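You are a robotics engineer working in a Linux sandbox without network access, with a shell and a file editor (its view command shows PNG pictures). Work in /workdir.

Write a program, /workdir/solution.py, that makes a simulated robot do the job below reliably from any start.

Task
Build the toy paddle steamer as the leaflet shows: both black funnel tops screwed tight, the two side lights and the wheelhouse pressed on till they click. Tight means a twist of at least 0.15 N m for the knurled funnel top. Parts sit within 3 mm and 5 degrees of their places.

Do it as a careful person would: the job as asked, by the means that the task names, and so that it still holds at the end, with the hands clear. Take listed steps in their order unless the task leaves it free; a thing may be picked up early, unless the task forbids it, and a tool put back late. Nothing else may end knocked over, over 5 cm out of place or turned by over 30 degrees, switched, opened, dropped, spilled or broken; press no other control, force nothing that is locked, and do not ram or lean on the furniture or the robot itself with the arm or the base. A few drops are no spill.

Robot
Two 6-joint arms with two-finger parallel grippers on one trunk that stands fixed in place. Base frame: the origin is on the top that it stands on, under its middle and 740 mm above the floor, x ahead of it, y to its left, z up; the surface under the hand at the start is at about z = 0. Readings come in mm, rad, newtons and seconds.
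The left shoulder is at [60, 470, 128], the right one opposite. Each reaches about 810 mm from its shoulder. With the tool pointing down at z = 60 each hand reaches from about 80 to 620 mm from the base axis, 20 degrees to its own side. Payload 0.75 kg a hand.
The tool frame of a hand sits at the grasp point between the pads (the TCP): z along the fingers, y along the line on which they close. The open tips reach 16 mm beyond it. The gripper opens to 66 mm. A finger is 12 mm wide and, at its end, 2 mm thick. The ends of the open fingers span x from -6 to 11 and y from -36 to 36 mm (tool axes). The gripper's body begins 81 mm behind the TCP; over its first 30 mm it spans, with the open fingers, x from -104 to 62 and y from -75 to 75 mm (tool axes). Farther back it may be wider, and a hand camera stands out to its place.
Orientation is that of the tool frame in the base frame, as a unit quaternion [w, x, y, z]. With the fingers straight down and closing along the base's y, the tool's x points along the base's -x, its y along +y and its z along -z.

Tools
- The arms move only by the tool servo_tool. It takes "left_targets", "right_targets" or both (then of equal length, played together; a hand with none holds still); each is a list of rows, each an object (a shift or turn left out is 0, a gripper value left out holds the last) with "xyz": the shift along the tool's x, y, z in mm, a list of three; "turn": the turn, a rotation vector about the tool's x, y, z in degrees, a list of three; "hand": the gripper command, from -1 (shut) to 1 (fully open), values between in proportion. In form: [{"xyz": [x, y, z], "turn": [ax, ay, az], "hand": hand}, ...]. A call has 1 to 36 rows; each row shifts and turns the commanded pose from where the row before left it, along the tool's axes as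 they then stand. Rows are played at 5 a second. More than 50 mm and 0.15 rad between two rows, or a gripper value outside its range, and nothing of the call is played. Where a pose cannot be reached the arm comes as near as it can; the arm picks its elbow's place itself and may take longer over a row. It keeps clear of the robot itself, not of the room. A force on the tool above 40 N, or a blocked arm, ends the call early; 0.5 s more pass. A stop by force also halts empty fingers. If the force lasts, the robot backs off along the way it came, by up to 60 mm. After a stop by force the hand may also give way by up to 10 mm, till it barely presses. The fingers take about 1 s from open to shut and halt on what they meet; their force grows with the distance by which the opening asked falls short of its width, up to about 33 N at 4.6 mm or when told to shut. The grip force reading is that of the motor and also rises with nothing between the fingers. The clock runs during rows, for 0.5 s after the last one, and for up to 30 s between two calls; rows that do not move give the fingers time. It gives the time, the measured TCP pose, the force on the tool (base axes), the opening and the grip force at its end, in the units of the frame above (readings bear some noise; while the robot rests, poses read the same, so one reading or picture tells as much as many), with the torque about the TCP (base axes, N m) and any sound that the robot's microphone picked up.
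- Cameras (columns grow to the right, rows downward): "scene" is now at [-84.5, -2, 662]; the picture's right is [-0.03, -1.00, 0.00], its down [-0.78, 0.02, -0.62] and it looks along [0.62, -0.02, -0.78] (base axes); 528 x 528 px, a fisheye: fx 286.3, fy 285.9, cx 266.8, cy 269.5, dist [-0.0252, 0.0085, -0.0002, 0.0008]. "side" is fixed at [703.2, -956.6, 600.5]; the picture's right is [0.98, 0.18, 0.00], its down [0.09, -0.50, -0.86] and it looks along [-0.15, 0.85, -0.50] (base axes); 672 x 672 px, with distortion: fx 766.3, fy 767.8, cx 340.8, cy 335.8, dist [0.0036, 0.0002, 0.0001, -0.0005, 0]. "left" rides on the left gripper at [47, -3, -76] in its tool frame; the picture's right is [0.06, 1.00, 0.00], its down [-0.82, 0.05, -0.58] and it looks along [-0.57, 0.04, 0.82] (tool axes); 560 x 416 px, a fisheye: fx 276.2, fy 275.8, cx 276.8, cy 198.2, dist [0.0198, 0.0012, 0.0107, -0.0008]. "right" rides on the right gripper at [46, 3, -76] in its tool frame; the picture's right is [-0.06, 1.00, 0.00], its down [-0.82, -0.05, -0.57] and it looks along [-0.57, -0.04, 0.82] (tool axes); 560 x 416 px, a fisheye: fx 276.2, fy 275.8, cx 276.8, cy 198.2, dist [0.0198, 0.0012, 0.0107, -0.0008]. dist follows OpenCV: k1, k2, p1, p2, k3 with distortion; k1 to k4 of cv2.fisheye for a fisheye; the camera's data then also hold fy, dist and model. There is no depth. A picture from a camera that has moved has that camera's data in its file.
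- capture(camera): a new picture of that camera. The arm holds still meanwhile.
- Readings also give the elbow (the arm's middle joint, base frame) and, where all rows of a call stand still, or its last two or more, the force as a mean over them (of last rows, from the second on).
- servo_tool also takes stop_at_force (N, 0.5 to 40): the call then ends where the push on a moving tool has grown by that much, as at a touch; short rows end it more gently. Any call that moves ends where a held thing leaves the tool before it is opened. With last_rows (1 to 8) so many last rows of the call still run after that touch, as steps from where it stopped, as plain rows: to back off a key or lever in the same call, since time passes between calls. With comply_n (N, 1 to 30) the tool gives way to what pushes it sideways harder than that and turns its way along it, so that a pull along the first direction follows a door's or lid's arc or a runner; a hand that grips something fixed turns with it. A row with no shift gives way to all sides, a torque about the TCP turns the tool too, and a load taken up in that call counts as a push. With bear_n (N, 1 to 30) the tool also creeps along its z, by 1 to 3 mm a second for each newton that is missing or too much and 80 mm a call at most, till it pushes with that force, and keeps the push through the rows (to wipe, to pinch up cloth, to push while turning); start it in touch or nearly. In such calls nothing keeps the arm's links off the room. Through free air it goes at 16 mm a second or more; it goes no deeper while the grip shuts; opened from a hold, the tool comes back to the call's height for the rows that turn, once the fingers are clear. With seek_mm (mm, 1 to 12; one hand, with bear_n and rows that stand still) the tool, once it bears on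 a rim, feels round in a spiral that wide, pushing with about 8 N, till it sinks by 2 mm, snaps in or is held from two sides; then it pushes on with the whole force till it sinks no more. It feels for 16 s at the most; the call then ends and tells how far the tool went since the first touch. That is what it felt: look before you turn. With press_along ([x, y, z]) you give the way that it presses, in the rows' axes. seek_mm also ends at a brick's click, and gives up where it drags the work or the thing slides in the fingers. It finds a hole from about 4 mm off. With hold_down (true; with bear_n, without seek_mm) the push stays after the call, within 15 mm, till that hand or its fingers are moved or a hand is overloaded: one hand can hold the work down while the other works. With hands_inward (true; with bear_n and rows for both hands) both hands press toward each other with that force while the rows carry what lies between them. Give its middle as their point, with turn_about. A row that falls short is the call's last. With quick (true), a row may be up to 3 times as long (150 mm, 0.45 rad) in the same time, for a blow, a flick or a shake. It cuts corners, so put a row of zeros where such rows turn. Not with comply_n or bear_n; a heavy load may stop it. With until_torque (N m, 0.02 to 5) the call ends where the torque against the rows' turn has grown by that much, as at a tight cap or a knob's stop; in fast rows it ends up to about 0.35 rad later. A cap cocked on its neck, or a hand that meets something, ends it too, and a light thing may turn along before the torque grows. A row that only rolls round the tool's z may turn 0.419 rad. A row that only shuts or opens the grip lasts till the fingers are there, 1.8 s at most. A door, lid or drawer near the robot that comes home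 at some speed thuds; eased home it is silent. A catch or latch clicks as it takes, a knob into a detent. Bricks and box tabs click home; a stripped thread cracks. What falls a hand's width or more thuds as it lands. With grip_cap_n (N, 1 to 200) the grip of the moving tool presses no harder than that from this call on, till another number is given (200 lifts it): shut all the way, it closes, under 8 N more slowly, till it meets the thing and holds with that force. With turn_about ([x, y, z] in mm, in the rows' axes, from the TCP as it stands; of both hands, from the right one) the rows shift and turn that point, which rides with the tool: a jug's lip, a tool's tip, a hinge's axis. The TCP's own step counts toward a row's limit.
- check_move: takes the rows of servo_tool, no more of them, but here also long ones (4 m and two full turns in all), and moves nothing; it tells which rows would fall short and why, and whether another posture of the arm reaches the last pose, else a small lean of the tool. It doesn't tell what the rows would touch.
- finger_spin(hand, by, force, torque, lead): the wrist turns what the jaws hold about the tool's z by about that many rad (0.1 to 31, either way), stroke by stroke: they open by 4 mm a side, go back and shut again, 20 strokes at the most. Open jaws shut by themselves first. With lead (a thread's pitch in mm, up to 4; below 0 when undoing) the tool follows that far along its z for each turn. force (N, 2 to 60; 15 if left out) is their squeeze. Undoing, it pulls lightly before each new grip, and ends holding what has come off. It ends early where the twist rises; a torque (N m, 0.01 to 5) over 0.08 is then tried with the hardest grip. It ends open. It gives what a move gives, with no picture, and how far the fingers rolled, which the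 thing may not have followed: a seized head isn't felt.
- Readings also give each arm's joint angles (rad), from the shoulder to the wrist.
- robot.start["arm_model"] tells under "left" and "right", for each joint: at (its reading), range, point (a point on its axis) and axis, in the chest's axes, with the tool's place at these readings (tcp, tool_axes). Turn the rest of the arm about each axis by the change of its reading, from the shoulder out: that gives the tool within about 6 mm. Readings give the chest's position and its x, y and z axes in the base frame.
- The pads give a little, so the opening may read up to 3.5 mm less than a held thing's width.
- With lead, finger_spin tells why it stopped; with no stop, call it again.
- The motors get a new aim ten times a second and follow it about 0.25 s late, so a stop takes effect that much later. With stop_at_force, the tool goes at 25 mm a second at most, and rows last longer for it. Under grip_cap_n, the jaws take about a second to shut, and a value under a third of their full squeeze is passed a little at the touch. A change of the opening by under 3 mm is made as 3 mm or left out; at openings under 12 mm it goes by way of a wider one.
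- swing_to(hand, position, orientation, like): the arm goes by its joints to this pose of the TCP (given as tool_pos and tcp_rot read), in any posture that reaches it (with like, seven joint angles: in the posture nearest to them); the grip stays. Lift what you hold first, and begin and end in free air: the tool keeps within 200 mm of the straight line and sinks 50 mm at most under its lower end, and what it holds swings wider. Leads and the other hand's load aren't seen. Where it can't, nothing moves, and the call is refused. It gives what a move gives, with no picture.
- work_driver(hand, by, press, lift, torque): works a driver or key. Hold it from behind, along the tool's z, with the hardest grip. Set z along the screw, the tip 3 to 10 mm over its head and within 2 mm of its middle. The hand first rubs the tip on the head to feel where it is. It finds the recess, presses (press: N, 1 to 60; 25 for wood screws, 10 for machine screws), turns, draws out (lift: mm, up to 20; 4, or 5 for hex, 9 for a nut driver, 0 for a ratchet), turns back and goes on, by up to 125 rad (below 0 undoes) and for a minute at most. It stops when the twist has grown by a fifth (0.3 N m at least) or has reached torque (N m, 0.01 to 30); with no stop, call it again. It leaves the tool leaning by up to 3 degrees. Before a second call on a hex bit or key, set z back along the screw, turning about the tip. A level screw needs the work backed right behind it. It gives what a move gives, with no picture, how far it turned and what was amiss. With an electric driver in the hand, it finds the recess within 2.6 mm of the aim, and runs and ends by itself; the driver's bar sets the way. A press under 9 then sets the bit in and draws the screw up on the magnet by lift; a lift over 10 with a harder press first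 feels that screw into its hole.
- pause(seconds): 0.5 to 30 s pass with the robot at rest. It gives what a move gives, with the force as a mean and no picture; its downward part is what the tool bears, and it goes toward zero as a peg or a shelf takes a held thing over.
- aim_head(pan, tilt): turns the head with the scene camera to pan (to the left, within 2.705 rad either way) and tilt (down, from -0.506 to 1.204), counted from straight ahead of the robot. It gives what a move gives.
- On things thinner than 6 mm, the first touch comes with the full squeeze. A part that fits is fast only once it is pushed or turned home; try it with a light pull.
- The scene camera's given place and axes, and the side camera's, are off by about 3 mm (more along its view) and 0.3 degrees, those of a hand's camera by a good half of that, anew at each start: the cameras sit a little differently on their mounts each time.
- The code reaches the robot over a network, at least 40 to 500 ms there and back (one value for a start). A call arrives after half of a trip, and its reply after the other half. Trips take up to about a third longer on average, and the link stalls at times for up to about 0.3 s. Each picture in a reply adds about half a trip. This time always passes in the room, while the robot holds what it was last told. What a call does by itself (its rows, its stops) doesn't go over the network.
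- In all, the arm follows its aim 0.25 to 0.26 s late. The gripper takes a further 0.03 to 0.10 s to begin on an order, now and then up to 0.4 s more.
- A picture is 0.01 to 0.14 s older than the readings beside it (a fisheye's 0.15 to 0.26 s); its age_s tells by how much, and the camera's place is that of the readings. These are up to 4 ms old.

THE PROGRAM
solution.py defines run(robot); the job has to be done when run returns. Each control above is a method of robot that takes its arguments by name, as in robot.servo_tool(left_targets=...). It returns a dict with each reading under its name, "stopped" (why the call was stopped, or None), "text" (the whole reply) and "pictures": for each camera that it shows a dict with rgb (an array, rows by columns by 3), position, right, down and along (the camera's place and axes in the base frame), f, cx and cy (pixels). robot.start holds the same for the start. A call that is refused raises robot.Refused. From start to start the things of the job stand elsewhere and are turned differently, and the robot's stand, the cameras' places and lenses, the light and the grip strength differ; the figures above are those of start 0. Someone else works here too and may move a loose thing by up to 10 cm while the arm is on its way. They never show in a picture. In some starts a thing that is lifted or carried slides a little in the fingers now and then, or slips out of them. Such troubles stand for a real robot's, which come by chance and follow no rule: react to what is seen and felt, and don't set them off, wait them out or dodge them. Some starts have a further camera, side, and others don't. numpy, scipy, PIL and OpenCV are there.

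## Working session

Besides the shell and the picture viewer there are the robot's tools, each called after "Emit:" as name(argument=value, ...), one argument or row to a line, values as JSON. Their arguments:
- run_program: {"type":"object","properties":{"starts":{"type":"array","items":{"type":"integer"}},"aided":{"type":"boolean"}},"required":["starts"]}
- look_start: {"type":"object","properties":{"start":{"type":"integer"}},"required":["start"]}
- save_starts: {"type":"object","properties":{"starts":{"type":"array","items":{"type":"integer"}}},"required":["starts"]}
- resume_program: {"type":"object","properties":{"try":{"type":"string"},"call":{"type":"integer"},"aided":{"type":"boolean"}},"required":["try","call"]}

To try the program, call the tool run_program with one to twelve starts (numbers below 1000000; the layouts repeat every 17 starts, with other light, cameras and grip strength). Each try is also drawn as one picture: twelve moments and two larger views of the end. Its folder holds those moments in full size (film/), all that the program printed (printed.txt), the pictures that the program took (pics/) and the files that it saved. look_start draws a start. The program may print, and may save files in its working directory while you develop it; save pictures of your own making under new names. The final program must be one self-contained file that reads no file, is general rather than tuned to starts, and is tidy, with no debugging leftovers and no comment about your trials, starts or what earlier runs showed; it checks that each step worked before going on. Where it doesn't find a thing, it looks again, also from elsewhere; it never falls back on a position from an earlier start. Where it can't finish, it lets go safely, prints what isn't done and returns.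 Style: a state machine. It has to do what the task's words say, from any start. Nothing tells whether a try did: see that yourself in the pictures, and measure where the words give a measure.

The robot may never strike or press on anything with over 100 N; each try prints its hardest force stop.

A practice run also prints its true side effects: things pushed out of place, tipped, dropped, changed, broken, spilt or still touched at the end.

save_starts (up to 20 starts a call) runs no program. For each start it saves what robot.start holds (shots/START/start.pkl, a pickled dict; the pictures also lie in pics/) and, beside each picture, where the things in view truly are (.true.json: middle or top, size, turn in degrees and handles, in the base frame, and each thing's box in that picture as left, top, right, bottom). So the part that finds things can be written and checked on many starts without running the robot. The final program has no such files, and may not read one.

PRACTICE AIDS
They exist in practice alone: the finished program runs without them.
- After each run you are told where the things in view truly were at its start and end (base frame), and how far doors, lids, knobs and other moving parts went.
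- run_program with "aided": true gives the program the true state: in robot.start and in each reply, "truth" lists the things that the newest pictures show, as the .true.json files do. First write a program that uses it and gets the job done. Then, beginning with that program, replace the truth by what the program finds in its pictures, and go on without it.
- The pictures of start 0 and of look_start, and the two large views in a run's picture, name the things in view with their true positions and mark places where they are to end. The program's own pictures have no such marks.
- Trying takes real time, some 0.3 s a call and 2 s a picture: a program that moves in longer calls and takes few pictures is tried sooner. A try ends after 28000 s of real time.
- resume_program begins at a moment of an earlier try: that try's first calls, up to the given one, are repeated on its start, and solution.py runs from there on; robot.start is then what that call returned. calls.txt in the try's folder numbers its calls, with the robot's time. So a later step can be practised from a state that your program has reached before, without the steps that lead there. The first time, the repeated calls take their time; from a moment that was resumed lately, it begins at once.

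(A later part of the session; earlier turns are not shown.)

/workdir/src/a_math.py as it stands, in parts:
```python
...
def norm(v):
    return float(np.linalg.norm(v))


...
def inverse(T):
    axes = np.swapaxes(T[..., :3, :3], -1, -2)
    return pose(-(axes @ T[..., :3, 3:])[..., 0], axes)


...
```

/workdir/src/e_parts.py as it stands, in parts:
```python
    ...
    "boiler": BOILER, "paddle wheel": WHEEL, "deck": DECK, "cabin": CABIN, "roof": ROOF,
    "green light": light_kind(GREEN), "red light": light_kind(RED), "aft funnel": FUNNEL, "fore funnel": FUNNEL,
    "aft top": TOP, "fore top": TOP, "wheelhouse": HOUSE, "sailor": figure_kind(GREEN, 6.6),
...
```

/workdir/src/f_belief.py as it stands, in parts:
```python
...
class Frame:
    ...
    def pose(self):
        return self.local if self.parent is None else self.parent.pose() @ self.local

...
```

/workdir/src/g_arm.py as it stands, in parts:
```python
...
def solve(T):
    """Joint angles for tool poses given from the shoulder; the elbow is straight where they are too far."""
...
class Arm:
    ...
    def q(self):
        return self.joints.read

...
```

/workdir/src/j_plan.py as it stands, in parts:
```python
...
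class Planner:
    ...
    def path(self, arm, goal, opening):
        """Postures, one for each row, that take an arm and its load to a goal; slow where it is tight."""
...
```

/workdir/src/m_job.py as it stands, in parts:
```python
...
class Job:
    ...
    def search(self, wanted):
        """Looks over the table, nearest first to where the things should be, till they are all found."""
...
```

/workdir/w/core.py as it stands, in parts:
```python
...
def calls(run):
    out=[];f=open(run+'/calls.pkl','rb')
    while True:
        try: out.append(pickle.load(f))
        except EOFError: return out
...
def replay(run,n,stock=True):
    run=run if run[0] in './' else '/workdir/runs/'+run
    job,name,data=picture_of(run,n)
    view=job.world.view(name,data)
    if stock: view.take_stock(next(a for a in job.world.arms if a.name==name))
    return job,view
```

```bash
cd /workdir/w; cat > t42.py <<'E'
import re,glob,collections,numpy as np
W=collections.defaultdict(list);FZ=[]
for f in sorted(glob.glob('../runs/02[167]_start*/dev.txt')):
    plan=None;state=None
    for l in open(f):
        m=re.search(r'(plan|towing) (.*) (left|right) cost.*griptilt (\d+) w ([\d.]+)',l)
        if m: plan=(m.group(2).split()[-1],float(m.group(5)))
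        m=re.match(r'\[(\d+) \d+\] ([A-Z_]+) ',l)
        if m: state=m.group(2)
        m=re.search(r'fingers 0.0 -> ([\d.]+)',l)
        if m and state in('TAKE','TOW'): W[plan].append((round(float(m.group(1))-plan[1],1),f[8:-8]))
        m=re.match(r'\[(\d+) \d+\]     slide . by \[(.*?)\] off \[(.*?)\] ang \d+ F \[(.*?)\]( touch)?',l)
        if m and not m.group(5):
            by,off,F=(np.array(m.group(k).split(),float) for k in(2,3,4));FZ.append((F[2],off[2],by[2],state,f[8:-8],m.group(1)))
for k,v in sorted(W.items()):
    a=np.array([x[0] for x in v]);print(k,len(a),np.percentile(a,[0,5,50,95,100]).round(1),[x for x in v if x[0]>0.5 or x[0]<-3.2])
a=np.array([x[0] for x in FZ]);print(len(a),np.percentile(a,[50,90,99,99.5,100]))
last=None
for x in FZ:
    if x[0]>8.5 and (last is None or x[4]!=last[4] or int(x[5])-int(last[5])>3): print(x)
    if x[0]>8.5: last=x
E
python t42.py
```

```text
('boiler', 28.0) 37 [-1.6 -1.6 -1.5 -1.4 -1.3] []
('cabin', 46.4) 33 [-1.5 -1.4 -1.2 -1.  -1. ] []
('captain', 16.5) 1 [-1.2 -1.2 -1.2 -1.2 -1.2] []
('captain', 18.5) 26 [-1.1 -1.1 -1.  -0.7 -0.7] []
('deck', 58.4) 33 [-1.4 -1.3 -0.9 -0.7 -0.7] []
('funnel', 23.6) 65 [-1.8 -1.6 -1.  -0.7 -0.7] []
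('hull', 9.1) 107 [-2.3 -2.1 -0.7 -0.5 -0.5] []
('light', 16.0) 139 [-16.   -1.6  -1.2  -1.    2.3] [(2.3, '027_start42'), (-16.0, '027_start55'), (-16.0, '027_start55')]
('light', 22.8) 7 [-0.7 -0.7 -0.6 -0.4 -0.4] []
('mast', 17.6) 17 [-1.2 -1.2 -1.  -0.8 -0.8] []
('mast', 18.0) 10 [-1.5 -1.5 -1.4 -1.2 -1.2] []
('ring', 34.0) 27 [-2.2 -2.1 -1.5 -0.6 -0.5] []
('roof', 56.0) 30 [-1.2 -1.2 -1.1 -0.8 -0.7] []
('sailor', 16.5) 8 [-1.2 -1.2 -1.1 -1.1 -1.1] []
('sailor', 18.5) 20 [-1.1 -1.1 -0.9 -0.7 -0.7] []
('top', 28.5) 63 [-1.6 -1.5 -0.9 -0.5 -0.3] []
('wheel', 46.0) 35 [-1.6 -1.3 -0.6 -0.4 -0.4] []
('wheelhouse', 32.8) 27 [-2.  -1.9 -1.6 -1.3 -1.3] []
5468 [ 0.2     3.8    17.233  20.3665 39.5   ]
(np.float64(10.1), np.float64(1.3), np.float64(-1.4), 'INSERT', '021_start17', '441')
(np.float64(15.8), np.float64(0.8), np.float64(-1.3), 'INSERT', '021_start17', '463')
(np.float64(9.0), np.float64(1.2), np.float64(-6.8), 'INSERT', '021_start17', '482')
(np.float64(8.6), np.float64(1.0), np.float64(-1.0), 'INSERT', '021_start17', '506')
(np.float64(9.6), np.float64(0.9), np.float64(-1.1), 'INSERT', '021_start17', '547')
(np.float64(10.0), np.float64(-2.0), np.float64(-2.3), 'INSERT', '021_start17', '651')
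(np.float64(9.8), np.float64(-2.2), np.float64(-1.6), 'INSERT', '021_start17', '671')
(np.float64(8.6), np.float64(7.5), np.float64(-7.7), 'TOW', '021_start21', '49')
(np.float64(9.3), np.float64(8.0), np.float64(-14.3), 'SET_DOWN', '021_start22', '175')
(np.float64(9.9), np.float64(4.4), np.float64(-4.5), 'TAKE', '021_start22', '210')
(np.float64(9.7), np.float64(4.2), np.float64(-4.6), 'INSERT', '021_start22', '236')
(np.float64(13.2), np.float64(0.4), np.float64(-0.1), 'INSERT', '021_start22', '255')
(np.float64(11.1), np.float64(3.9), np.float64(-3.6), 'INSERT', '021_start22', '261')
(np.float64(16.7), np.float64(-1.4), np.float64(1.3), 'INSERT', '021_start22', '281')
(np.float64(12.2), np.float64(-1.1), np.float64(1.6), 'INSERT', '021_start22', '290')
(np.float64(17.7), np.float64(2.1), np.float64(-2.4), 'INSERT', '021_start22', '294')
(np.float64(17.7), np.float64(-2.6), np.float64(2.7), 'INSERT', '021_start22', '314')
(np.float64(17.3), np.float64(-3.0), np.float64(2.9), 'INSERT', '021_start22', '324')
(np.float64(14.9), np.float64(0.6), np.float64(-0.4), 'INSERT', '021_start22', '331')
(np.float64(16.8), np.float64(-2.5), np.float64(2.6), 'INSERT', '021_start22', '342')
(np.float64(16.3), np.float64(-2.0), np.float64(2.4), 'INSERT', '021_start22', '352')
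(np.float64(18.4), np.float64(-1.6), np.float64(2.1), 'INSERT', '021_start22', '367')
(np.float64(13.5), np.float64(-1.8), np.float64(2.0), 'INSERT', '021_start22', '377')
(np.float64(21.0), np.float64(1.8), np.float64(-1.5), 'INSERT', '021_start22', '390')
(np.float64(15.0), np.float64(2.1), np.float64(-1.5), 'INSERT', '021_start22', '405')
(np.float64(20.1), np.float64(1.6), np.float64(-1.6), 'INSERT', '021_start22', '417')
(np.float64(18.4), np.float64(-2.1), np.float64(-5.9), 'SET_DOWN', '021_start22', '429')
(np.float64(9.5), np.float64(4.3), np.float64(-22.0), 'SET_DOWN', '026_start34', '181')
(np.float64(10.6), np.float64(2.7), np.float64(-3.6), 'INSERT', '026_start35', '489')
(np.float64(10.1), np.float64(8.9), np.float64(-16.9), 'TAKE', '026_start38', '151')
(np.float64(28.1), np.float64(20.8), np.float64(-26.2), 'SET_DOWN', '027_start42', '195')
(np.float64(36.6), np.float64(22.1), np.float64(-23.5), 'SET_DOWN', '027_start42', '221')
(np.float64(38.7), np.float64(22.6), np.float64(-23.5), 'SET_DOWN', '027_start42', '234')
(np.float64(39.5), np.float64(24.5), np.float64(-25.5), 'SET_DOWN', '027_start42', '259')
(np.float64(11.9), np.float64(5.8), np.float64(-17.8), 'TAKE', '027_start42', '568')
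(np.float64(8.7), np.float64(8.7), np.float64(-12.8), 'TAKE', '027_start42', '945')
(np.float64(10.4), np.float64(4.5), np.float64(-4.3), 'TAKE', '027_start45', '132')
(np.float64(8.7), np.float64(0.6), np.float64(-2.8), 'INSERT', '027_start46', '298')
(np.float64(14.1), np.float64(7.8), np.float64(-18.0), 'TAKE', '027_start55', '181')
(np.float64(16.1), np.float64(7.6), np.float64(-14.9), 'TAKE', '027_start55', '196')
(np.float64(15.3), np.float64(11.9), np.float64(-15.2), 'TAKE', '027_start55', '229')
(np.float64(12.1), np.float64(10.1), np.float64(-15.6), 'TAKE', '027_start55', '245')
```

```bash
cd /workdir/w; cat > t43.py <<'E'
from core import *
for run in sorted(glob.glob('../runs/02[67]_start*')):
    rows=[]
    for c in calls(run):
        if c[1]!='servo_tool': continue
        for h in ('left','right'):
            if h+'_targets' in c[2]:
                r=c[3];F=np.array(r[h+'_ft_force']);w,x,y,z=r[h+'_tcp_rot'];T=pose(r[h+'_tool_pos'],Rotation.from_quat([x,y,z,w]).as_matrix())
                S=pose((60,470 if h=='left' else -470,128));q=solve(inverse(S)@T);bend=q[2]-.196
                rows.append((h=='left',norm(F[:2]),bend,norm((T-S)[:2,3]),norm(F[:2])*300*np.sin(bend/2)/1000,norm(F)))
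    a=np.array(rows);out=run[8:]
    for side in (1,0):
        b=a[a[:,0]==side];far=b[b[:,3]>560]
        out+=' | %s n%3d tau95 %.1f max %.1f Fmax %2.0f n>28 %2d minbend %.2f'%('LR'[1-side],len(far),*(np.percentile(far[:,4],[95,100]) if len(far) else (0,0)),b[:,5].max(),(b[:,5]>28).sum(),b[:,2].min())
    print(out)
E
python t43.py
```

```text
026_start19 | L n108 tau95 2.1 max 2.4 Fmax 26 n>28  0 minbend 0.49 | R n 34 tau95 1.7 max 2.1 Fmax 19 n>28  0 minbend 0.28
026_start27 | L n 61 tau95 2.0 max 2.6 Fmax 24 n>28  0 minbend 0.39 | R n 93 tau95 1.9 max 2.0 Fmax 24 n>28  0 minbend 0.36
026_start31 | L n 82 tau95 2.0 max 2.3 Fmax 30 n>28  1 minbend 0.44 | R n 24 tau95 1.6 max 2.0 Fmax 22 n>28  0 minbend 0.45
026_start32 | L n 38 tau95 1.7 max 2.4 Fmax 29 n>28  1 minbend 0.45 | R n 85 tau95 2.2 max 2.6 Fmax 24 n>28  0 minbend 0.48
026_start33 | L n 17 tau95 2.1 max 2.4 Fmax 20 n>28  0 minbend 0.47 | R n 20 tau95 1.9 max 2.0 Fmax 21 n>28  0 minbend 0.49
026_start34 | L n 34 tau95 2.0 max 2.1 Fmax 26 n>28  0 minbend 0.40 | R n 69 tau95 1.9 max 2.0 Fmax 23 n>28  0 minbend 0.29
026_start35 | L n 72 tau95 1.9 max 2.4 Fmax 31 n>28  4 minbend 0.41 | R n114 tau95 2.0 max 2.3 Fmax 24 n>28  0 minbend 0.29
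026_start37 | L n  1 tau95 1.6 max 1.6 Fmax 17 n>28  0 minbend 0.69 | R n  8 tau95 1.9 max 2.0 Fmax 20 n>28  0 minbend 0.58
026_start38 | L n 44 tau95 1.8 max 2.2 Fmax 30 n>28  1 minbend 0.40 | R n 95 tau95 2.0 max 2.3 Fmax 24 n>28  0 minbend 0.43
026_start39 | L n 10 tau95 1.8 max 2.0 Fmax 22 n>28  0 minbend 0.38 | R n 15 tau95 1.7 max 1.9 Fmax 22 n>28  0 minbend 0.57
026_start41 | L n 21 tau95 1.9 max 2.3 Fmax 39 n>28  9 minbend 0.55 | R n 79 tau95 2.0 max 2.3 Fmax 23 n>28  0 minbend 0.18
026_start47 | L n 49 tau95 1.9 max 2.3 Fmax 27 n>28  0 minbend 0.26 | R n 44 tau95 2.0 max 2.2 Fmax 24 n>28  0 minbend 0.38
027_start36 | L n 82 tau95 2.1 max 2.5 Fmax 23 n>28  0 minbend 0.25 | R n 20 tau95 2.1 max 2.2 Fmax 24 n>28  0 minbend 0.25
027_start40 | L n 69 tau95 2.0 max 2.5 Fmax 26 n>28  0 minbend 0.53 | R n 14 tau95 1.6 max 1.6 Fmax 21 n>28  0 minbend 0.42
027_start42 | L n 55 tau95 2.0 max 2.2 Fmax 40 n>28  5 minbend 0.34 | R n101 tau95 1.9 max 2.2 Fmax 23 n>28  0 minbend 0.37
027_start43 | L n 29 tau95 1.6 max 1.7 Fmax 20 n>28  0 minbend 0.44 | R n 83 tau95 2.0 max 2.4 Fmax 23 n>28  0 minbend 0.38
027_start44 | L n 65 tau95 2.0 max 2.5 Fmax 30 n>28  1 minbend 0.49 | R n 46 tau95 1.9 max 2.9 Fmax 25 n>28  0 minbend 0.49
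027_start45 | L n 23 tau95 1.7 max 1.9 Fmax 30 n>28  1 minbend 0.31 | R n 93 tau95 2.1 max 2.2 Fmax 25 n>28  0 minbend 0.45
027_start46 | L n 67 tau95 2.1 max 2.2 Fmax 31 n>28  1 minbend 0.38 | R n 63 tau95 1.7 max 2.0 Fmax 21 n>28  0 minbend 0.29
027_start50 | L n 75 tau95 2.1 max 3.1 Fmax 22 n>28  0 minbend 0.23 | R n 69 tau95 2.3 max 2.4 Fmax 24 n>28  0 minbend 0.45
027_start54 | L n 36 tau95 2.1 max 2.6 Fmax 35 n>28  4 minbend 0.37 | R n 54 tau95 2.1 max 2.2 Fmax 22 n>28  0 minbend 0.51
027_start55 | L n 43 tau95 1.8 max 2.1 Fmax 31 n>28  2 minbend 0.43 | R n110 tau95 2.0 max 2.2 Fmax 23 n>28  0 minbend 0.41
027_start58 | L n 38 tau95 2.1 max 2.5 Fmax 24 n>28  0 minbend 0.32 | R n 43 tau95 2.0 max 2.2 Fmax 21 n>28  0 minbend 0.24
027_start64 | L n179 tau95 2.2 max 2.8 Fmax 39 n>28  7 minbend 0.25 | R n 98 tau95 2.1 max 2.3 Fmax 26 n>28  0 minbend 0.30
```

```bash
cd /workdir/w; cat > t44.py <<'E'
from core import *
for run in sorted(glob.glob('../runs/02[167]_start*')):
    states=sorted((int(os.path.basename(f)[1:5]),os.path.basename(f)[6:-4]) for f in glob.glob(run+'/s0*.pkl')+glob.glob(run+'/s1*.pkl'))
    for c in calls(run):
        if c[1]!='servo_tool': continue
        for h in ('left','right'):
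            if h+'_targets' in c[2]:
                r=c[3];F=np.array(r[h+'_ft_force']);w,x,y,z=r[h+'_tcp_rot'];T=pose(r[h+'_tool_pos'],Rotation.from_quat([x,y,z,w]).as_matrix())
                S=pose((60,470 if h=='left' else -470,128));q=solve(inverse(S)@T);bend=q[2]-.196
                st=[s for n,s in states if n<c[0]][-1]
                if norm(F[:2])>26.5 or (r['stopped'] and st=='tow') or (st=='tow' and bend<0.45 and r[h+'_width']<12): print(run[8:],c[0],st,F,'q',q,'r %.0f'%norm((T-S)[:2,3]),bool(r['stopped']))
E
python t44.py | cut -c1-170
```

```text
026_start35 457 tow [12.7 -7.7 -1.8] q [-0.56  0.81  0.62 -0.5   1.52  1.26] r 599 False
026_start38 356 tow [ 23.3 -15.1  -0.5] q [-0.58  0.7   0.77 -0.24  1.6   1.37] r 554 False
026_start41 42 tow [ 6.7  7.9 -4.5] q [0.78 0.84 0.65 0.04 1.39 0.11] r 615 False
027_start64 409 tow [ 22.5 -31.7  -3. ] q [-0.91  0.81  0.68  0.1   0.81 -0.18] r 706 False
027_start64 410 tow [ 0.5 -1.2 -2.1] q [-0.91  0.81  0.68  0.11  0.8  -0.18] r 708 True
027_start64 425 tow [-7.5 10.8 -6.5] q [-0.91  0.77  0.76  0.12  0.78 -0.18] r 699 True
027_start64 438 tow [-2.4  0.7 -4.9] q [-0.9   0.95  0.45  0.07  1.07 -0.15] r 698 False
027_start64 439 tow [ 1.9 -1.1 -2.2] q [-0.9   0.94  0.52  0.07  1.04 -0.14] r 694 True
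027_start64 441 tow [ 17.1 -20.6   0.2] q [-0.9   0.93  0.6   0.07  0.98 -0.15] r 694 False
027_start64 450 tow [-17.1  19.  -10.2] q [-0.9   0.85  0.63  0.07  0.98 -0.14] r 689 False
027_start64 451 tow [ 1.  -1.7 -1.7] q [-0.9   0.85  0.67  0.08  0.97 -0.15] r 685 True
027_start64 500 tow [-14.1  16.9  -8.1] q [-0.87  0.78  0.82  0.03  0.9  -0.06] r 672 True
```

```bash
cd /workdir; cat src/b_colour.py src/d_edges.py; cat w/t24.py
```

```text
# ---------------------------------------------------------------------------
# Colours and pictures
# ---------------------------------------------------------------------------

(ANY, HOLE, UNSEEN, WOOD, TEAL, BLUE, RED, YELLOW, TAN, GREEN, ORANGE,
 WHITE, GREY, PALE, STEEL, BLACK, SKIN, GLOSSY_BLACK, SHADOW) = range(19)

# For each paint: hue and its leeway (degrees), saturation range, brightness range.
PAINTS = {
    WOOD: (28, 5, 0.30, 0.70, 0.15, 0.85),
    TEAL: (189, 7, 0.20, 0.70, 0.08, 1.00),
    BLUE: (220, 7, 0.30, 1.00, 0.09, 1.00),
    RED: (1, 6, 0.45, 1.00, 0.12, 1.00),
    YELLOW: (44, 8, 0.58, 1.00, 0.15, 1.00),
    TAN: (40, 4, 0.33, 0.62, 0.45, 1.00),
    GREEN: (130, 16, 0.33, 1.00, 0.09, 1.00),
    ORANGE: (24, 5, 0.70, 1.00, 0.50, 1.00),
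    WHITE: (0, 180, 0.00, 0.18, 0.35, 1.00),
    GREY: (0, 180, 0.00, 0.28, 0.10, 0.60),
    PALE: (0, 180, 0.00, 0.25, 0.15, 1.00),
    STEEL: (0, 180, 0.00, 0.35, 0.08, 1.00),
    BLACK: (0, 180, 0.00, 1.00, 0.00, 0.24),
    SKIN: (26, 8, 0.25, 0.60, 0.22, 1.00),
    GLOSSY_BLACK: (0, 180, 0.00, 0.10, 0.00, 0.58),
    SHADOW: (0, 180, 0.00, 1.00, 0.00, 0.00),
}
USUAL_COLOURS = {WOOD: (0.562, 0.41, 0.275), TEAL: (0.414, 0.60, 0.63)}
TABLE_DEPTH, TABLE_HALF_WIDTH = 700, 780


def on_table(points, margin=0.0):
    x, y = points[..., 0], points[..., 1]
    return (x > margin) & (x < TABLE_DEPTH - margin) & (np.abs(y) < TABLE_HALF_WIDTH - margin)


def camera_pose(data):
    u, _, vt = np.linalg.svd(np.array([data["right"], data["down"], data["along"]], float).T)
    return pose(data["position"], u @ vt)


def paint_matches(rgb, paints, shade=1.0):
    """How well each pixel fits each of the paints, from 0 to 1; shade lets them be darker."""
    hue, saturation, value = cv2.split(cv2.cvtColor(rgb, cv2.COLOR_RGB2HSV))
    grain = 0.012 / (value + 0.01)
    hue_blur, saturation_blur = 2 + 60 * grain / (saturation + 0.05), 0.06 + grain
    match = np.zeros((SHADOW + 1,) + hue.shape, np.float32)
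    for paint in paints:
        middle, leeway, pale, vivid, dark, bright = PAINTS[paint]
        off = (np.maximum(180 - np.abs(np.abs(hue - middle) - 180) - leeway, 0) / hue_blur) ** 2
        off += (np.maximum(np.maximum(pale - saturation, saturation - vivid), 0) / saturation_blur) ** 2
        off += (np.maximum(shade * dark - value, 0) / (0.2 * shade * dark + 0.001)) ** 2
        if bright < 1:
            off += (np.maximum(value - bright, 0) / 0.07) ** 2
        match[paint] = np.exp(-0.5 * np.minimum(off, 30))
    match[GLOSSY_BLACK] = np.maximum(match[GLOSSY_BLACK], match[BLACK])
    return match


class Picture:
    """One picture, with its lens and with how well each pixel matches each paint."""

    def __init__(self, data):
        self.raw = cv2.GaussianBlur(data["rgb"].astype(np.float32) / 255, (0, 0), 0.6)
        self.height, self.width = self.raw.shape[:2]
        self.focal = np.array([data["f"], data.get("fy", data["f"])])
        self.centre = np.array([data["cx"], data["cy"]])
        self.dist = np.array(data["dist"], float)
        self.read_pose = camera_pose(data)
        self.rgb = self.match = None

    def cast(self, camera, gain):
        """The gain that gives table and trays their usual colours, and its weight; wood's glare misleads."""
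        u, v = grid(np.arange(4, self.width, 6), np.arange(4, self.height, 6))
        rays = self.rays(np.c_[u, v]) @ camera[:3, :3].T
        floor = camera[:3, 3] - rays * (camera[2, 3] / np.minimum(rays[:, 2:], -1e-6))
        samples = self.raw[v, u][on_table(floor, 20) & (self.raw[v, u].max(1) < 0.98)]
        weight = 0.001
        for _ in range(3 if len(samples) else 0):
            match = paint_matches(samples[None] * np.float32(gain), USUAL_COLOURS)[:, 0]
            wood, teal = (np.log(usual / (samples[match[paint] > 0.2] + 0.005)) for paint, usual in USUAL_COLOURS.items())
            teal = teal[teal[:, 1] < np.log(gain[1]) + 0.6]
            both = np.vstack([wood, teal])
            if len(both) > 150:
                tint, weight = (teal, 1) if len(teal) > 80 else (both, 0.1)
                gain = np.exp(np.median(tint - tint[:, 1:2], 0) + np.median(both[:, 1]))
        return gain, weight

    def balance(self, gain):
        self.rgb = self.raw * np.float32(gain)
        self.match = paint_matches(self.rgb, PAINTS, 0.55)

    def regions(self, paint):
        """The rows and columns of each region that has a paint; tan is also told from wood that looks like it."""
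        match = paint_matches(self.rgb, [paint, WOOD])
        for least in [np.maximum(match[WOOD], 0.5)] * (paint == TAN) + [0.5]:
            mask = cv2.morphologyEx(np.uint8(match[paint] > least), cv2.MORPH_OPEN, np.ones((2, 2), np.uint8))
            if paint == TEAL:
                mask = cv2.morphologyEx(mask, cv2.MORPH_CLOSE, np.ones((15, 15), np.uint8))
            _, labels, stats, _ = cv2.connectedComponentsWithStats(mask)
            for label in np.argsort(-stats[1:, 4])[:25] + 1:
                if stats[label, 4] >= 12:
                    yield np.nonzero(labels == label)

    def bend(self, angle):
        square = angle * angle
        k = self.dist
        return angle * (1 + square * (k[0] + square * (k[1] + square * (k[2] + square * k[3]))))

    def project(self, points):
        """Pixels of points given in the camera's frame."""
        radius = np.maximum(np.hypot(points[..., 0], points[..., 1]), 1e-9)
        scale = self.bend(np.minimum(np.arctan2(radius, points[..., 2]), 1.6)) / radius
        return points[..., :2] * scale[..., None] * self.focal + self.centre

    def rays(self, pixels):
        """Unit rays through pixels, in the camera's frame."""
        flat = (np.asarray(pixels, float) - self.centre) / self.focal
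        bent = np.maximum(np.linalg.norm(flat, axis=-1, keepdims=True), 1e-9)
        angles = np.linspace(0, 1.6, 400)
        angle = np.interp(bent, self.bend(angles), angles)
        return np.concatenate([flat / bent * np.sin(angle), np.cos(angle)], -1)

    def inside(self, pixels, margin=4):
        u, v = pixels[..., 0], pixels[..., 1]
        return ((u > margin) & (v > margin) & (u < self.width - 1 - margin) & (v < self.height - 1 - margin)
                & (np.linalg.norm((pixels - self.centre) / self.focal, axis=-1) < 1.05))

    def matches(self, paint, pixels):
        u = np.clip(np.rint(pixels[..., 0]).astype(int), 0, self.width - 1)
        v = np.clip(np.rint(pixels[..., 1]).astype(int), 0, self.height - 1)
        return self.match[paint, v, u]

    def colours(self, pixels):
        pixels = pixels.astype(np.float32)
        return cv2.remap(self.rgb, pixels[..., 0], pixels[..., 1], cv2.INTER_CUBIC, borderMode=cv2.BORDER_REPLICATE)


# ---------------------------------------------------------------------------
# Edges: where a model says they are, and where the picture has them
# ---------------------------------------------------------------------------

class Outline:
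    """The visible edge points of the first of the placed shapes, with the paint on either side."""

    def __init__(self, picture, camera, placed, spacing, side=1.6):
        shape, T = placed[0]
        self.picture = picture
        eye = camera[:3, 3]
        found = [solid.edges(apply(inverse(T), eye)) for solid in shape.solids]
        rows = np.vstack([rows[seen] for rows, seen in found])
        owner = np.concatenate([np.full(seen.sum(), n) for n, (_, seen) in enumerate(found)])
        self.points, self.tangents = rows[:, :3], rows[:, 3:]
        self.move(inverse(camera) @ T)
        keep = np.flatnonzero(picture.inside(self.pixels))
        direction = heading(self.across[keep]) % np.pi // 0.8
        cells = (self.pixels[keep] // spacing) @ [4, 4000] + direction
        keep = keep[np.unique(cells, return_index=True)[1]] if spacing > 3 else keep
        pixels, across = self.pixels[keep], self.across[keep]
        probes = picture.rays(np.vstack([pixels - side * across, pixels + side * across]))
        hits = Hits(placed, eye, probes @ camera[:3, :3].T)
        depth, paint, rise, body, solid = (
            v.reshape(2, -1) for v in (hits.depth, hits.paint, hits.rise, hits.body, hits.solid))
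        own = (body == 0) & (solid == owner[keep])
        distance = np.linalg.norm(self.seen_at[keep], axis=1)
        hidden = (depth < distance - np.where(own, 12, 2.5)).any(0) | (paint == UNSEEN).any(0)
        shaded = own.all(0) & (np.abs(rise[0] - rise[1]) > 0.7) & (paint[0] > UNSEEN)
        useful = own.any(0) & ~hidden & ((paint[0] != paint[1]) | shaded) & (paint.max(0) > UNSEEN)
        cells = (pixels // spacing) @ [400, 400000] + paint.T @ [1, 20]
        chosen = np.flatnonzero(useful)[np.unique(cells[useful], return_index=True)[1]]
        self.rows = keep[chosen]
        self.points, self.tangents = self.points[self.rows], self.tangents[self.rows]
        self.paint, self.own = paint[:, chosen], body[:, chosen] == 0
        self.step = np.where(self.paint[0] == self.paint[1], np.sign(rise[1] - rise[0])[chosen], 0)
        self.move(inverse(camera) @ T)

    def __len__(self):
        return len(self.points)

    def move(self, in_camera):
        """Projects the points anew, for another pose of the shape in the camera's frame."""
        self.seen_at = apply(in_camera, self.points)
        self.pixels = self.picture.project(self.seen_at)
        run = self.picture.project(self.seen_at + 0.1 * self.tangents @ in_camera[:3, :3].T) - self.pixels
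        self.across = unit(run[:, ::-1] * [1, -1])

    def slopes(self):
        """Pixels across each edge for one mm along each axis of the camera."""
        moved = self.picture.project(self.seen_at + 0.01 * np.eye(3)[:, None])
        return ((moved - self.pixels) * self.across).sum(2).T * 100

    def agreement(self, pixels, *sides):
        """How well the paints on both sides fit, for edges at pixels (..., point, 2), at the best of some distances."""
        fit = 1.0
        for a, b in ((0, 1), (1, 0)):
            at = pixels + (a - b) * np.reshape(sides, (-1,) + (1,) * pixels.ndim) * self.across
            match = self.picture.matches(self.paint[a], at)
            unlike = 1 - self.picture.matches(self.paint[b], at)
            known = self.paint[a] > UNSEEN
            background = np.maximum(match, (0.4 + 0.5 * self.picture.matches(SHADOW, at)) * unlike)
            other = np.where(self.own[a] | (self.paint[a] == self.paint[b]), match, background)
            fit = fit * np.where(known, other, np.where(self.paint[a] == HOLE, 0.6 + 0.4 * unlike, unlike)).max(0)
        return fit

    def measure(self, reach):
        """Offsets of the picture's edges along the normals, how sure each is, and whether it is lit."""
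        steps = np.arange(-reach - 1.5, reach + 1.6, 0.5)
        line = self.pixels + steps[:, None, None] * self.across
        run = self.across[:, ::-1] * [0.8, -0.8]
        strip = sum(self.picture.colours(line + k * run) for k in (-1, 0, 1)) / 3
        change = strip[2:] - strip[:-2]
        strength = np.linalg.norm(change, axis=2) / np.sqrt(np.abs(strip[1:-1].max(2)) + 0.15)
        darker_hole = (self.paint[0] == HOLE) * 1.0 - (self.paint[1] == HOLE)
        wanted = np.where(np.maximum(*self.paint) == WHITE, self.step + darker_hole, self.step)
        before, middle, after = strength[:-2], strength[1:-1], strength[2:]
        peak = (middle > before) & (middle >= after) & (change[1:-1].sum(2) * wanted >= 0)
        offsets = steps[2:-2, None] + 0.25 * (before - after) / np.minimum(before - 2 * middle + after, -1e-9)
        sure = peak * middle ** 2 / (middle ** 2 + 0.06 ** 2) * self.agreement(line[2:-2], 2.0, 3.5)
        best = (sure * np.exp(-0.5 * (steps[2:-2, None] / reach) ** 2)).argmax(0)
        column = np.arange(len(self))
        sure = sure[best, column]
        lit = np.maximum(np.clip(strip.max((0, 2)) / 0.12 - 0.6, 0, 1), sure)
        return np.where(sure > 0.15, offsets[best, column], 0), np.where(sure > 0.15, sure, 0), lit
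from core import *
import sys
job,v=replay(sys.argv[1],int(sys.argv[2]))
W=job.world;th=W.things[sys.argv[3]];th.found=False
print('easel',station(W.things['easel'].pose()),'hull',station(W.hull.pose()))
for paint in th.kind.patches:
  for count,rays,whole in v.blobs(paint):
    print('blob',count,whole,v.picture.project(rays.mean(0)@v.camera.pose()[:3,:3]))
    for T in v.guesses(th.kind,paint,count,rays):
        f=v.try_pose(th,T,2+.1*th.kind.shape.radius);T2=f.pose()
        print('  ',T[:3,3],T2[:3,3],T2[:3,2],'%.2f %d'%(f.score,f.count),f.good,v.fits_in(th,T2),v.convincing(f,th,rays), 'dist %.0f'%norm(f.guess[:3,3]))
```

```bash
cd /workdir/w; cat > t45.py <<'E'
from core import *
import sys
for n in (86,84,42):
    job,v=replay('027_start55',n);th=job.world.things['aft funnel'];f=v.fits[th];o=f.outline
    print(n,f.score,f.count,job.world.gains['left'])
    hsv=cv2.cvtColor(v.picture.rgb,cv2.COLOR_RGB2HSV)
    for k in range(0,len(o),5):
        s=0 if o.own[0,k] and o.paint[0,k]==YELLOW else 1;at=(o.pixels[k]+(2*s-1)*2.5*o.across[k]).round().astype(int)
        if n==86: print(o.pixels[k].round(),o.paint[:,k],'sure %.2f'%f.sure[k],'mis %.1f'%f.misfit[k],hsv[at[1],at[0]],v.picture.raw[at[1],at[0]])
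E
python t45.py
```

```text
86 0.255956914555022 55.0 (array([0.87, 0.94, 0.96]), 8)
[272.  88.] [4 7] sure 0.79 mis 0.2 [54.74  0.52  0.27] [0.31 0.28 0.13]
[289.  89.] [4 7] sure 0.00 mis 0.0 [61.04  0.45  0.32] [0.36 0.34 0.18]
[262.  97.] [3 7] sure 0.21 mis 0.4 [66.83  0.33  0.36] [0.4  0.38 0.25]
[257. 120.] [3 7] sure 0.38 mis 0.2 [49.65  0.64  0.7 ] [0.81 0.66 0.26]
[257. 122.] [3 7] sure 0.38 mis -0.2 [48.66  0.64  0.68] [0.79 0.64 0.25]
[271. 126.] [7 1] sure 0.77 mis 0.1 [50.89  0.54  0.75] [0.87 0.74 0.36]
[292. 130.] [7 1] sure 0.00 mis 0.0 [52.43  0.36  0.82] [0.95 0.83 0.55]
[306. 134.] [4 7] sure 0.00 mis 0.0 [52.95  0.35  0.82] [0.95 0.84 0.55]
[288. 137.] [7 1] sure 0.00 mis -0.0 [51.66  0.39  0.8 ] [0.92 0.8  0.51]
[265. 146.] [3 7] sure 0.34 mis -0.1 [51.08  0.53  0.75] [0.87 0.74 0.36]
[272. 150.] [3 7] sure 0.21 mis 0.4 [51.3   0.49  0.76] [0.88 0.75 0.4 ]
84 0.30011887233748835 46.0 (array([0.88, 0.95, 0.98]), 8)
42 0.29299342916906473 79.0 (array([0.87, 0.93, 0.96]), 8)
```

```bash
cd /workdir/w; cat reg.py regcmp.py ed.py; cat ../src/c_shape.py | sed -n 1,208p
```

```text
# reg.py OUT : replays a sample of looks and stores the fits
import os;os.environ['OPENBLAS_NUM_THREADS']='1'
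from core import *
import sys,re
out={}
part=int(sys.argv[2])
runs=sorted(glob.glob('/workdir/runs/021_*'))
extra={'021_start21':[34],'021_start18':list(range(112,142,2)),'021_start30':[38,39,46,50]}
for run in runs[part::2]:
    ns=[int(m.group(1)) for l in open(run+'/dev.txt') for m in [re.search(r'look v(\d+)',l)] if m]
    if 'start22' in run or 'start17' in run: ns=ns[:30]
    for n in sorted(set(ns[3::9]+extra.get(os.path.basename(run),[]))):
        try: job,v=replay(run,n)
        except Exception as e: print(run,n,repr(e));continue
        out[os.path.basename(run),n]={t.name:(v.fits[t].score if t in v.fits else -1,v.saw(t),t.found,inverse(v.camera.pose())@t.pose(),v.fits[t].count if t in v.fits else 0) for t in job.world.things.values()}
pickle.dump(out,open(f'reg_{sys.argv[1]}_{part}.pkl','wb'))
import pickle,sys,numpy as np,collections
L=lambda n:{**pickle.load(open(f'reg_{n}_0.pkl','rb')),**pickle.load(open(f'reg_{n}_1.pkl','rb'))}
A,B=L(sys.argv[1]),L(sys.argv[2]);S=collections.defaultdict(list)
for k in A:
    for n,a in A[k].items():
        b=B[k][n];d=np.linalg.norm(a[3][:3,3]-b[3][:3,3])
        if a[4]>22 and b[4]>22: S[n].append((a[0],b[0],a[1],b[1],d))
        if a[2]!=b[2] or (d>3 and a[2] and (a[1] or b[1]) and np.linalg.norm(a[3][:3,3])<260 and 'tray' not in n): print(k,n,'found',a[2],b[2],'score %.2f %.2f d %.1f'%(a[0],b[0],d))
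for n,s in S.items():
    s=np.array(s,float);print('%-13s n %3d score %.2f -> %.2f  p10 %.2f -> %.2f good %3d -> %3d  d50 %.2f'%(n,len(s),*s[:,:2].mean(0),*np.percentile(s[:,:2],10,axis=0),*s[:,2:4].sum(0),np.median(s[:,4])))
def sub(f,a,b,n=1):
    f='/workdir/src/'+f+('' if f.endswith('.py') else '.py')
    s=open(f).read(); assert s.count(a)>=1,(f,a); open(f,'w').write(s.replace(a,b) if n==0 else s.replace(a,b,n))
def cut(f,a,b,new):
    f='/workdir/src/'+f+('' if f.endswith('.py') else '.py')
    s=open(f).read(); i=s.index(a); j=s.index(b,i) if b else len(s); open(f,'w').write(s[:i]+new+s[j:])


# ---------------------------------------------------------------------------
# Solids: what a ray meets, which edges a camera can see, how near a point is
# ---------------------------------------------------------------------------

def circle(x, y, z, radius, spacing=2.0):
    """Points, tangents and outward directions round a level circle."""
    count = int(np.clip(2 * np.pi * radius / spacing, 12, 48))
    a = np.arange(count) * 2 * np.pi / count
    out = np.c_[np.cos(a), np.sin(a), np.zeros(count)]
    return out * radius + [x, y, z], np.cross(UP, out), out


def edge_rows(points, tangent, face_a, face_b, crease):
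    """One row for each edge point; a crease also shows with both faces in view."""
    columns = [np.broadcast_to(v, points.shape) for v in (points, tangent, face_a, face_b)]
    return np.hstack(columns + [np.full((len(points), 1), float(crease))])


def facing_edges(rows, eye):
    sight = eye - rows[:, :3]
    a = (sight * rows[:, 6:9]).sum(1) > 0
    b = (sight * rows[:, 9:12]).sum(1) > 0
    return (a != b) | (a & b & (rows[:, 12] > 0))


class Block:
    """A convex solid; spots (x, y, radius, paint) are holes or marks on its top."""

    def __init__(self, corners, paint, spots=(), spacing=4.0, margin=0.0):
        self.corners = corners = np.array(corners, float)
        self.paint, self.spots = paint, spots
        skin = ConvexHull(corners)
        planes = np.unique(skin.equations.round(6) + 0.0, axis=0)
        self.normals, self.offsets = planes[:, :3], margin - planes[:, 3]
        self.centre = (corners.min(0) + corners.max(0)) / 2
        self.radius = np.linalg.norm(corners - self.centre, axis=1).max() + 2 * margin
        rows = []
        for facet, others in enumerate(skin.neighbors):
            for k, other in enumerate(others):
                a, b = skin.equations[[facet, other], :3]
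                if other > facet and a @ b < 0.99999:
                    start, end = corners[np.delete(skin.simplices[facet], k)]
                    points = start + np.outer(spread(norm(end - start), spacing), end - start)
                    rows.append(edge_rows(points, unit(end - start), a, b, max(a[2], b[2]) > 0.99))
        for x, y, radius, _ in spots:
            rows.append(edge_rows(*circle(x, y, corners[:, 2].max(), radius)[:2], UP, UP, True))
        self.rows = np.vstack(rows)

    def edges(self, eye):
        return self.rows[:, :6], facing_edges(self.rows, eye)

    def distance(self, points):
        return (points @ self.normals.T - self.offsets).max(1)

    def meet(self, eye, rays):
        slope = rays @ self.normals.T
        depth = (self.offsets - self.normals @ eye) / np.where(slope == 0, 1e-12, slope)
        entering = np.where(slope < 0, depth, -np.inf)
        near, rise = entering.max(1), self.normals[entering.argmax(1), 2]
        far = np.where(slope >= 0, depth, np.inf).min(1)
        paint = np.full(len(rays), self.paint)
        where = eye[:2] + near[:, None] * rays[:, :2]
        for x, y, radius, spot in self.spots:
            paint[(np.hypot(where[:, 0] - x, where[:, 1] - y) < radius) & (rise > 0.99)] = spot
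        return np.where((near < far) & (near > 0), near, np.inf), paint, rise


class Lathe:
    """An upright solid of revolution; its profile lists (radius, z, paint) from below."""

    def __init__(self, profile, x=0.0, y=0.0, spacing=2.0):
        self.axis = np.array([x, y, 0.0])
        table = np.array(profile, float)
        self.start, self.end = table[:-1, :2], table[1:, :2]
        self.paints = table[1:, 2].astype(int)
        self.run = unit(self.end - self.start)
        self.length = np.linalg.norm(self.end - self.start, axis=1)
        self.normal = np.c_[self.run[:, 1], -self.run[:, 0]]
        self.low, self.high = table[:, 1].min(), table[:, 1].max()
        self.width = table[:, 0].max()
        self.centre = np.array([x, y, (self.low + self.high) / 2])
        self.radius = np.hypot(self.width, (self.high - self.low) / 2)
        rows = []
        for i in range(1, len(self.start)):
            points, tangents, out = circle(x, y, self.start[i, 1], self.start[i, 0], spacing)
            a, b = (out * n[0] + UP * n[1] for n in self.normal[i - 1:i + 1])
            sharp = self.normal[i - 1] @ self.normal[i] < 0.3
            rows.append(edge_rows(points, tangents, a, b, sharp or self.paints[i - 1] != self.paints[i]))
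        self.rows = np.vstack(rows)
        walls = [(i, s) for i in np.flatnonzero(self.normal[:, 0] > 0.2) for s in spread(self.length[i], spacing)]
        self.wall = np.array([i for i, _ in walls])
        self.wall_points = np.array([self.start[i] + s * (self.end[i] - self.start[i]) for i, s in walls])

    def edges(self, eye):
        local = eye - self.axis
        (r, z), (a, b) = self.wall_points.T, self.normal[self.wall].T
        cosine = (a * r - b * (local[2] - z)) / (a * max(norm(local[:2]), 1e-6))
        found, seen = [self.rows[:, :6]], [facing_edges(self.rows, eye)]
        for side in (-1, 1):
            angle = heading(local) + side * np.arccos(np.clip(cosine, -1, 1))
            out = np.c_[np.cos(angle), np.sin(angle), np.zeros(len(r))]
            run = self.run[self.wall]
            found.append(np.hstack([self.axis + out * r[:, None] + np.outer(z, UP),
                                    out * run[:, :1] + UP * run[:, 1:]]))
            seen.append(np.abs(cosine) < 0.95)
        return np.vstack(found), np.concatenate(seen)

    def distance(self, points):
        out = np.hypot(points[:, 0] - self.axis[0], points[:, 1] - self.axis[1]) - self.width
        over = np.maximum(points[:, 2] - self.high, self.low - points[:, 2])
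        return np.where((out > 0) & (over > 0), np.hypot(out, over), np.maximum(out, over))

    def meet(self, eye, rays):
        o = eye - self.axis
        a, b = self.normal.T
        level = (self.normal * self.start).sum(1) - b * o[2]
        dz = rays[:, 2:]
        qa = a * a * (rays[:, :2] ** 2).sum(1, keepdims=True) - (b * dz) ** 2
        qb = a * a * (rays[:, :2] @ o[:2])[:, None] + level * b * dz
        square = qb * qb - qa * (a * a * (o[:2] @ o[:2]) - level ** 2)
        root = np.sqrt(np.where(np.abs(a) < 1e-6, 0, np.where(square < 0, np.nan, square)))
        qa = np.where(qa == 0, 1e-12, qa)
        depth = np.stack([(-qb - root) / qa, (-qb + root) / qa])
        dr = np.hypot(o[0] + depth * rays[:, :1], o[1] + depth * rays[:, 1:2]) - self.start[:, 0]
        dh = o[2] + depth * dz - self.start[:, 1]
        along = dr * self.run[:, 0] + dh * self.run[:, 1]
        good = (along >= 0) & (along <= self.length) & (np.abs(dr * a + dh * b) < 0.01) & (depth > 0)
        depth = np.where(good, depth, np.inf).min(0)
        face = depth.argmin(1)
        return depth.min(1), self.paints[face], b[face]


class Shape:
    """Solids that move together, with a ball that holds them all."""

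    def __init__(self, *solids):
        self.solids = solids
        self.points = np.vstack([solid.rows[:, :3] for solid in solids])
        self.low, self.high = self.points.min(0), self.points.max(0)
        self.centre = (self.low + self.high) / 2
        self.radius = np.linalg.norm(self.points - self.centre, axis=1).max() + 4


def prism(outline, low, high, paint, *spots, **options):
    return Block([(x, y, z) for x, y in outline for z in (low, high)], paint, spots, **options)


def box(xs, ys, zs, paint, **options):
    return prism([(x, y) for x in xs for y in ys], *zs, paint, **options)


def rod(radius, low, high, paint, x=0.0, y=0.0, spacing=2.0):
    return Lathe([(0, low, paint), (radius, low, paint), (radius, high, paint), (0, high, paint)], x, y, spacing)


def mirrored(half):
    return [(x, side * y) for x, y in half for side in (-1, 1)]


def rounded(back, front, width, radius):
    arc = [(radius * (1 - np.cos(a)), width - radius * (1 - np.sin(a))) for a in np.linspace(0, np.pi / 2, 4)]
    return mirrored([(back + x, y) for x, y in arc] + [(front - x, y) for x, y in arc])


class Hits:
    """What each ray from the eye meets first: the table or one of the (shape, pose) pairs."""

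    def __init__(self, placed, eye, rays):
        depth = -eye[2] / np.minimum(rays[:, 2], -1e-9)
        table = on_table(eye + depth[:, None] * rays)
        self.depth = np.where(table, depth, np.inf)
        self.paint = np.where(table, WOOD, ANY)
        self.rise = table * 1.0
        self.body = np.full(len(rays), -1)
        self.solid = np.full(len(rays), -1)
        for index, (shape, T) in enumerate(placed):
            local_eye, local_rays = (eye - T[:3, 3]) @ T[:3, :3], rays @ T[:3, :3]
            for number, solid in enumerate(shape.solids if self.near(shape, local_eye, local_rays).size else ()):
                near = self.near(solid, local_eye, local_rays)
                if near.size:
                    depth, paint, rise = solid.meet(local_eye, local_rays[near])
                    first = depth < self.depth[near]
                    hit = near[first]
                    self.depth[hit], self.paint[hit], self.rise[hit] = depth[first], paint[first], rise[first] * T[2, 2]
                    self.body[hit], self.solid[hit] = index, number

    @staticmethod
    def near(ball, eye, rays):
        offset = ball.centre - eye
        return np.flatnonzero(offset @ offset - np.maximum(rays @ offset, 0) ** 2 < ball.radius ** 2 + 1)


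def gaps(placed, centres, radii, most=30.0):
    """How far each ball is from the nearest of the (shape, pose) pairs, up to a most."""
    points = centres.reshape(-1, 3)
    radii = np.broadcast_to(radii, centres.shape[:-1]).ravel()
    gap = np.full(len(points), most)
    for shape, T in placed:
        offset = points - apply(T, shape.centre)
        near = np.flatnonzero(np.einsum("ij,ij->i", offset, offset) < (shape.radius + radii + most) ** 2)
        local = (points[near] - T[:3, 3]) @ T[:3, :3]
        close = np.maximum(shape.low - local, local - shape.high).max(1) < radii[near] + most
        near, local = near[close], local[close]
        for solid in shape.solids if near.size else ():
            gap[near] = np.minimum(gap[near], solid.distance(local) - radii[near])
    return gap.reshape(centres.shape[:-1])
```

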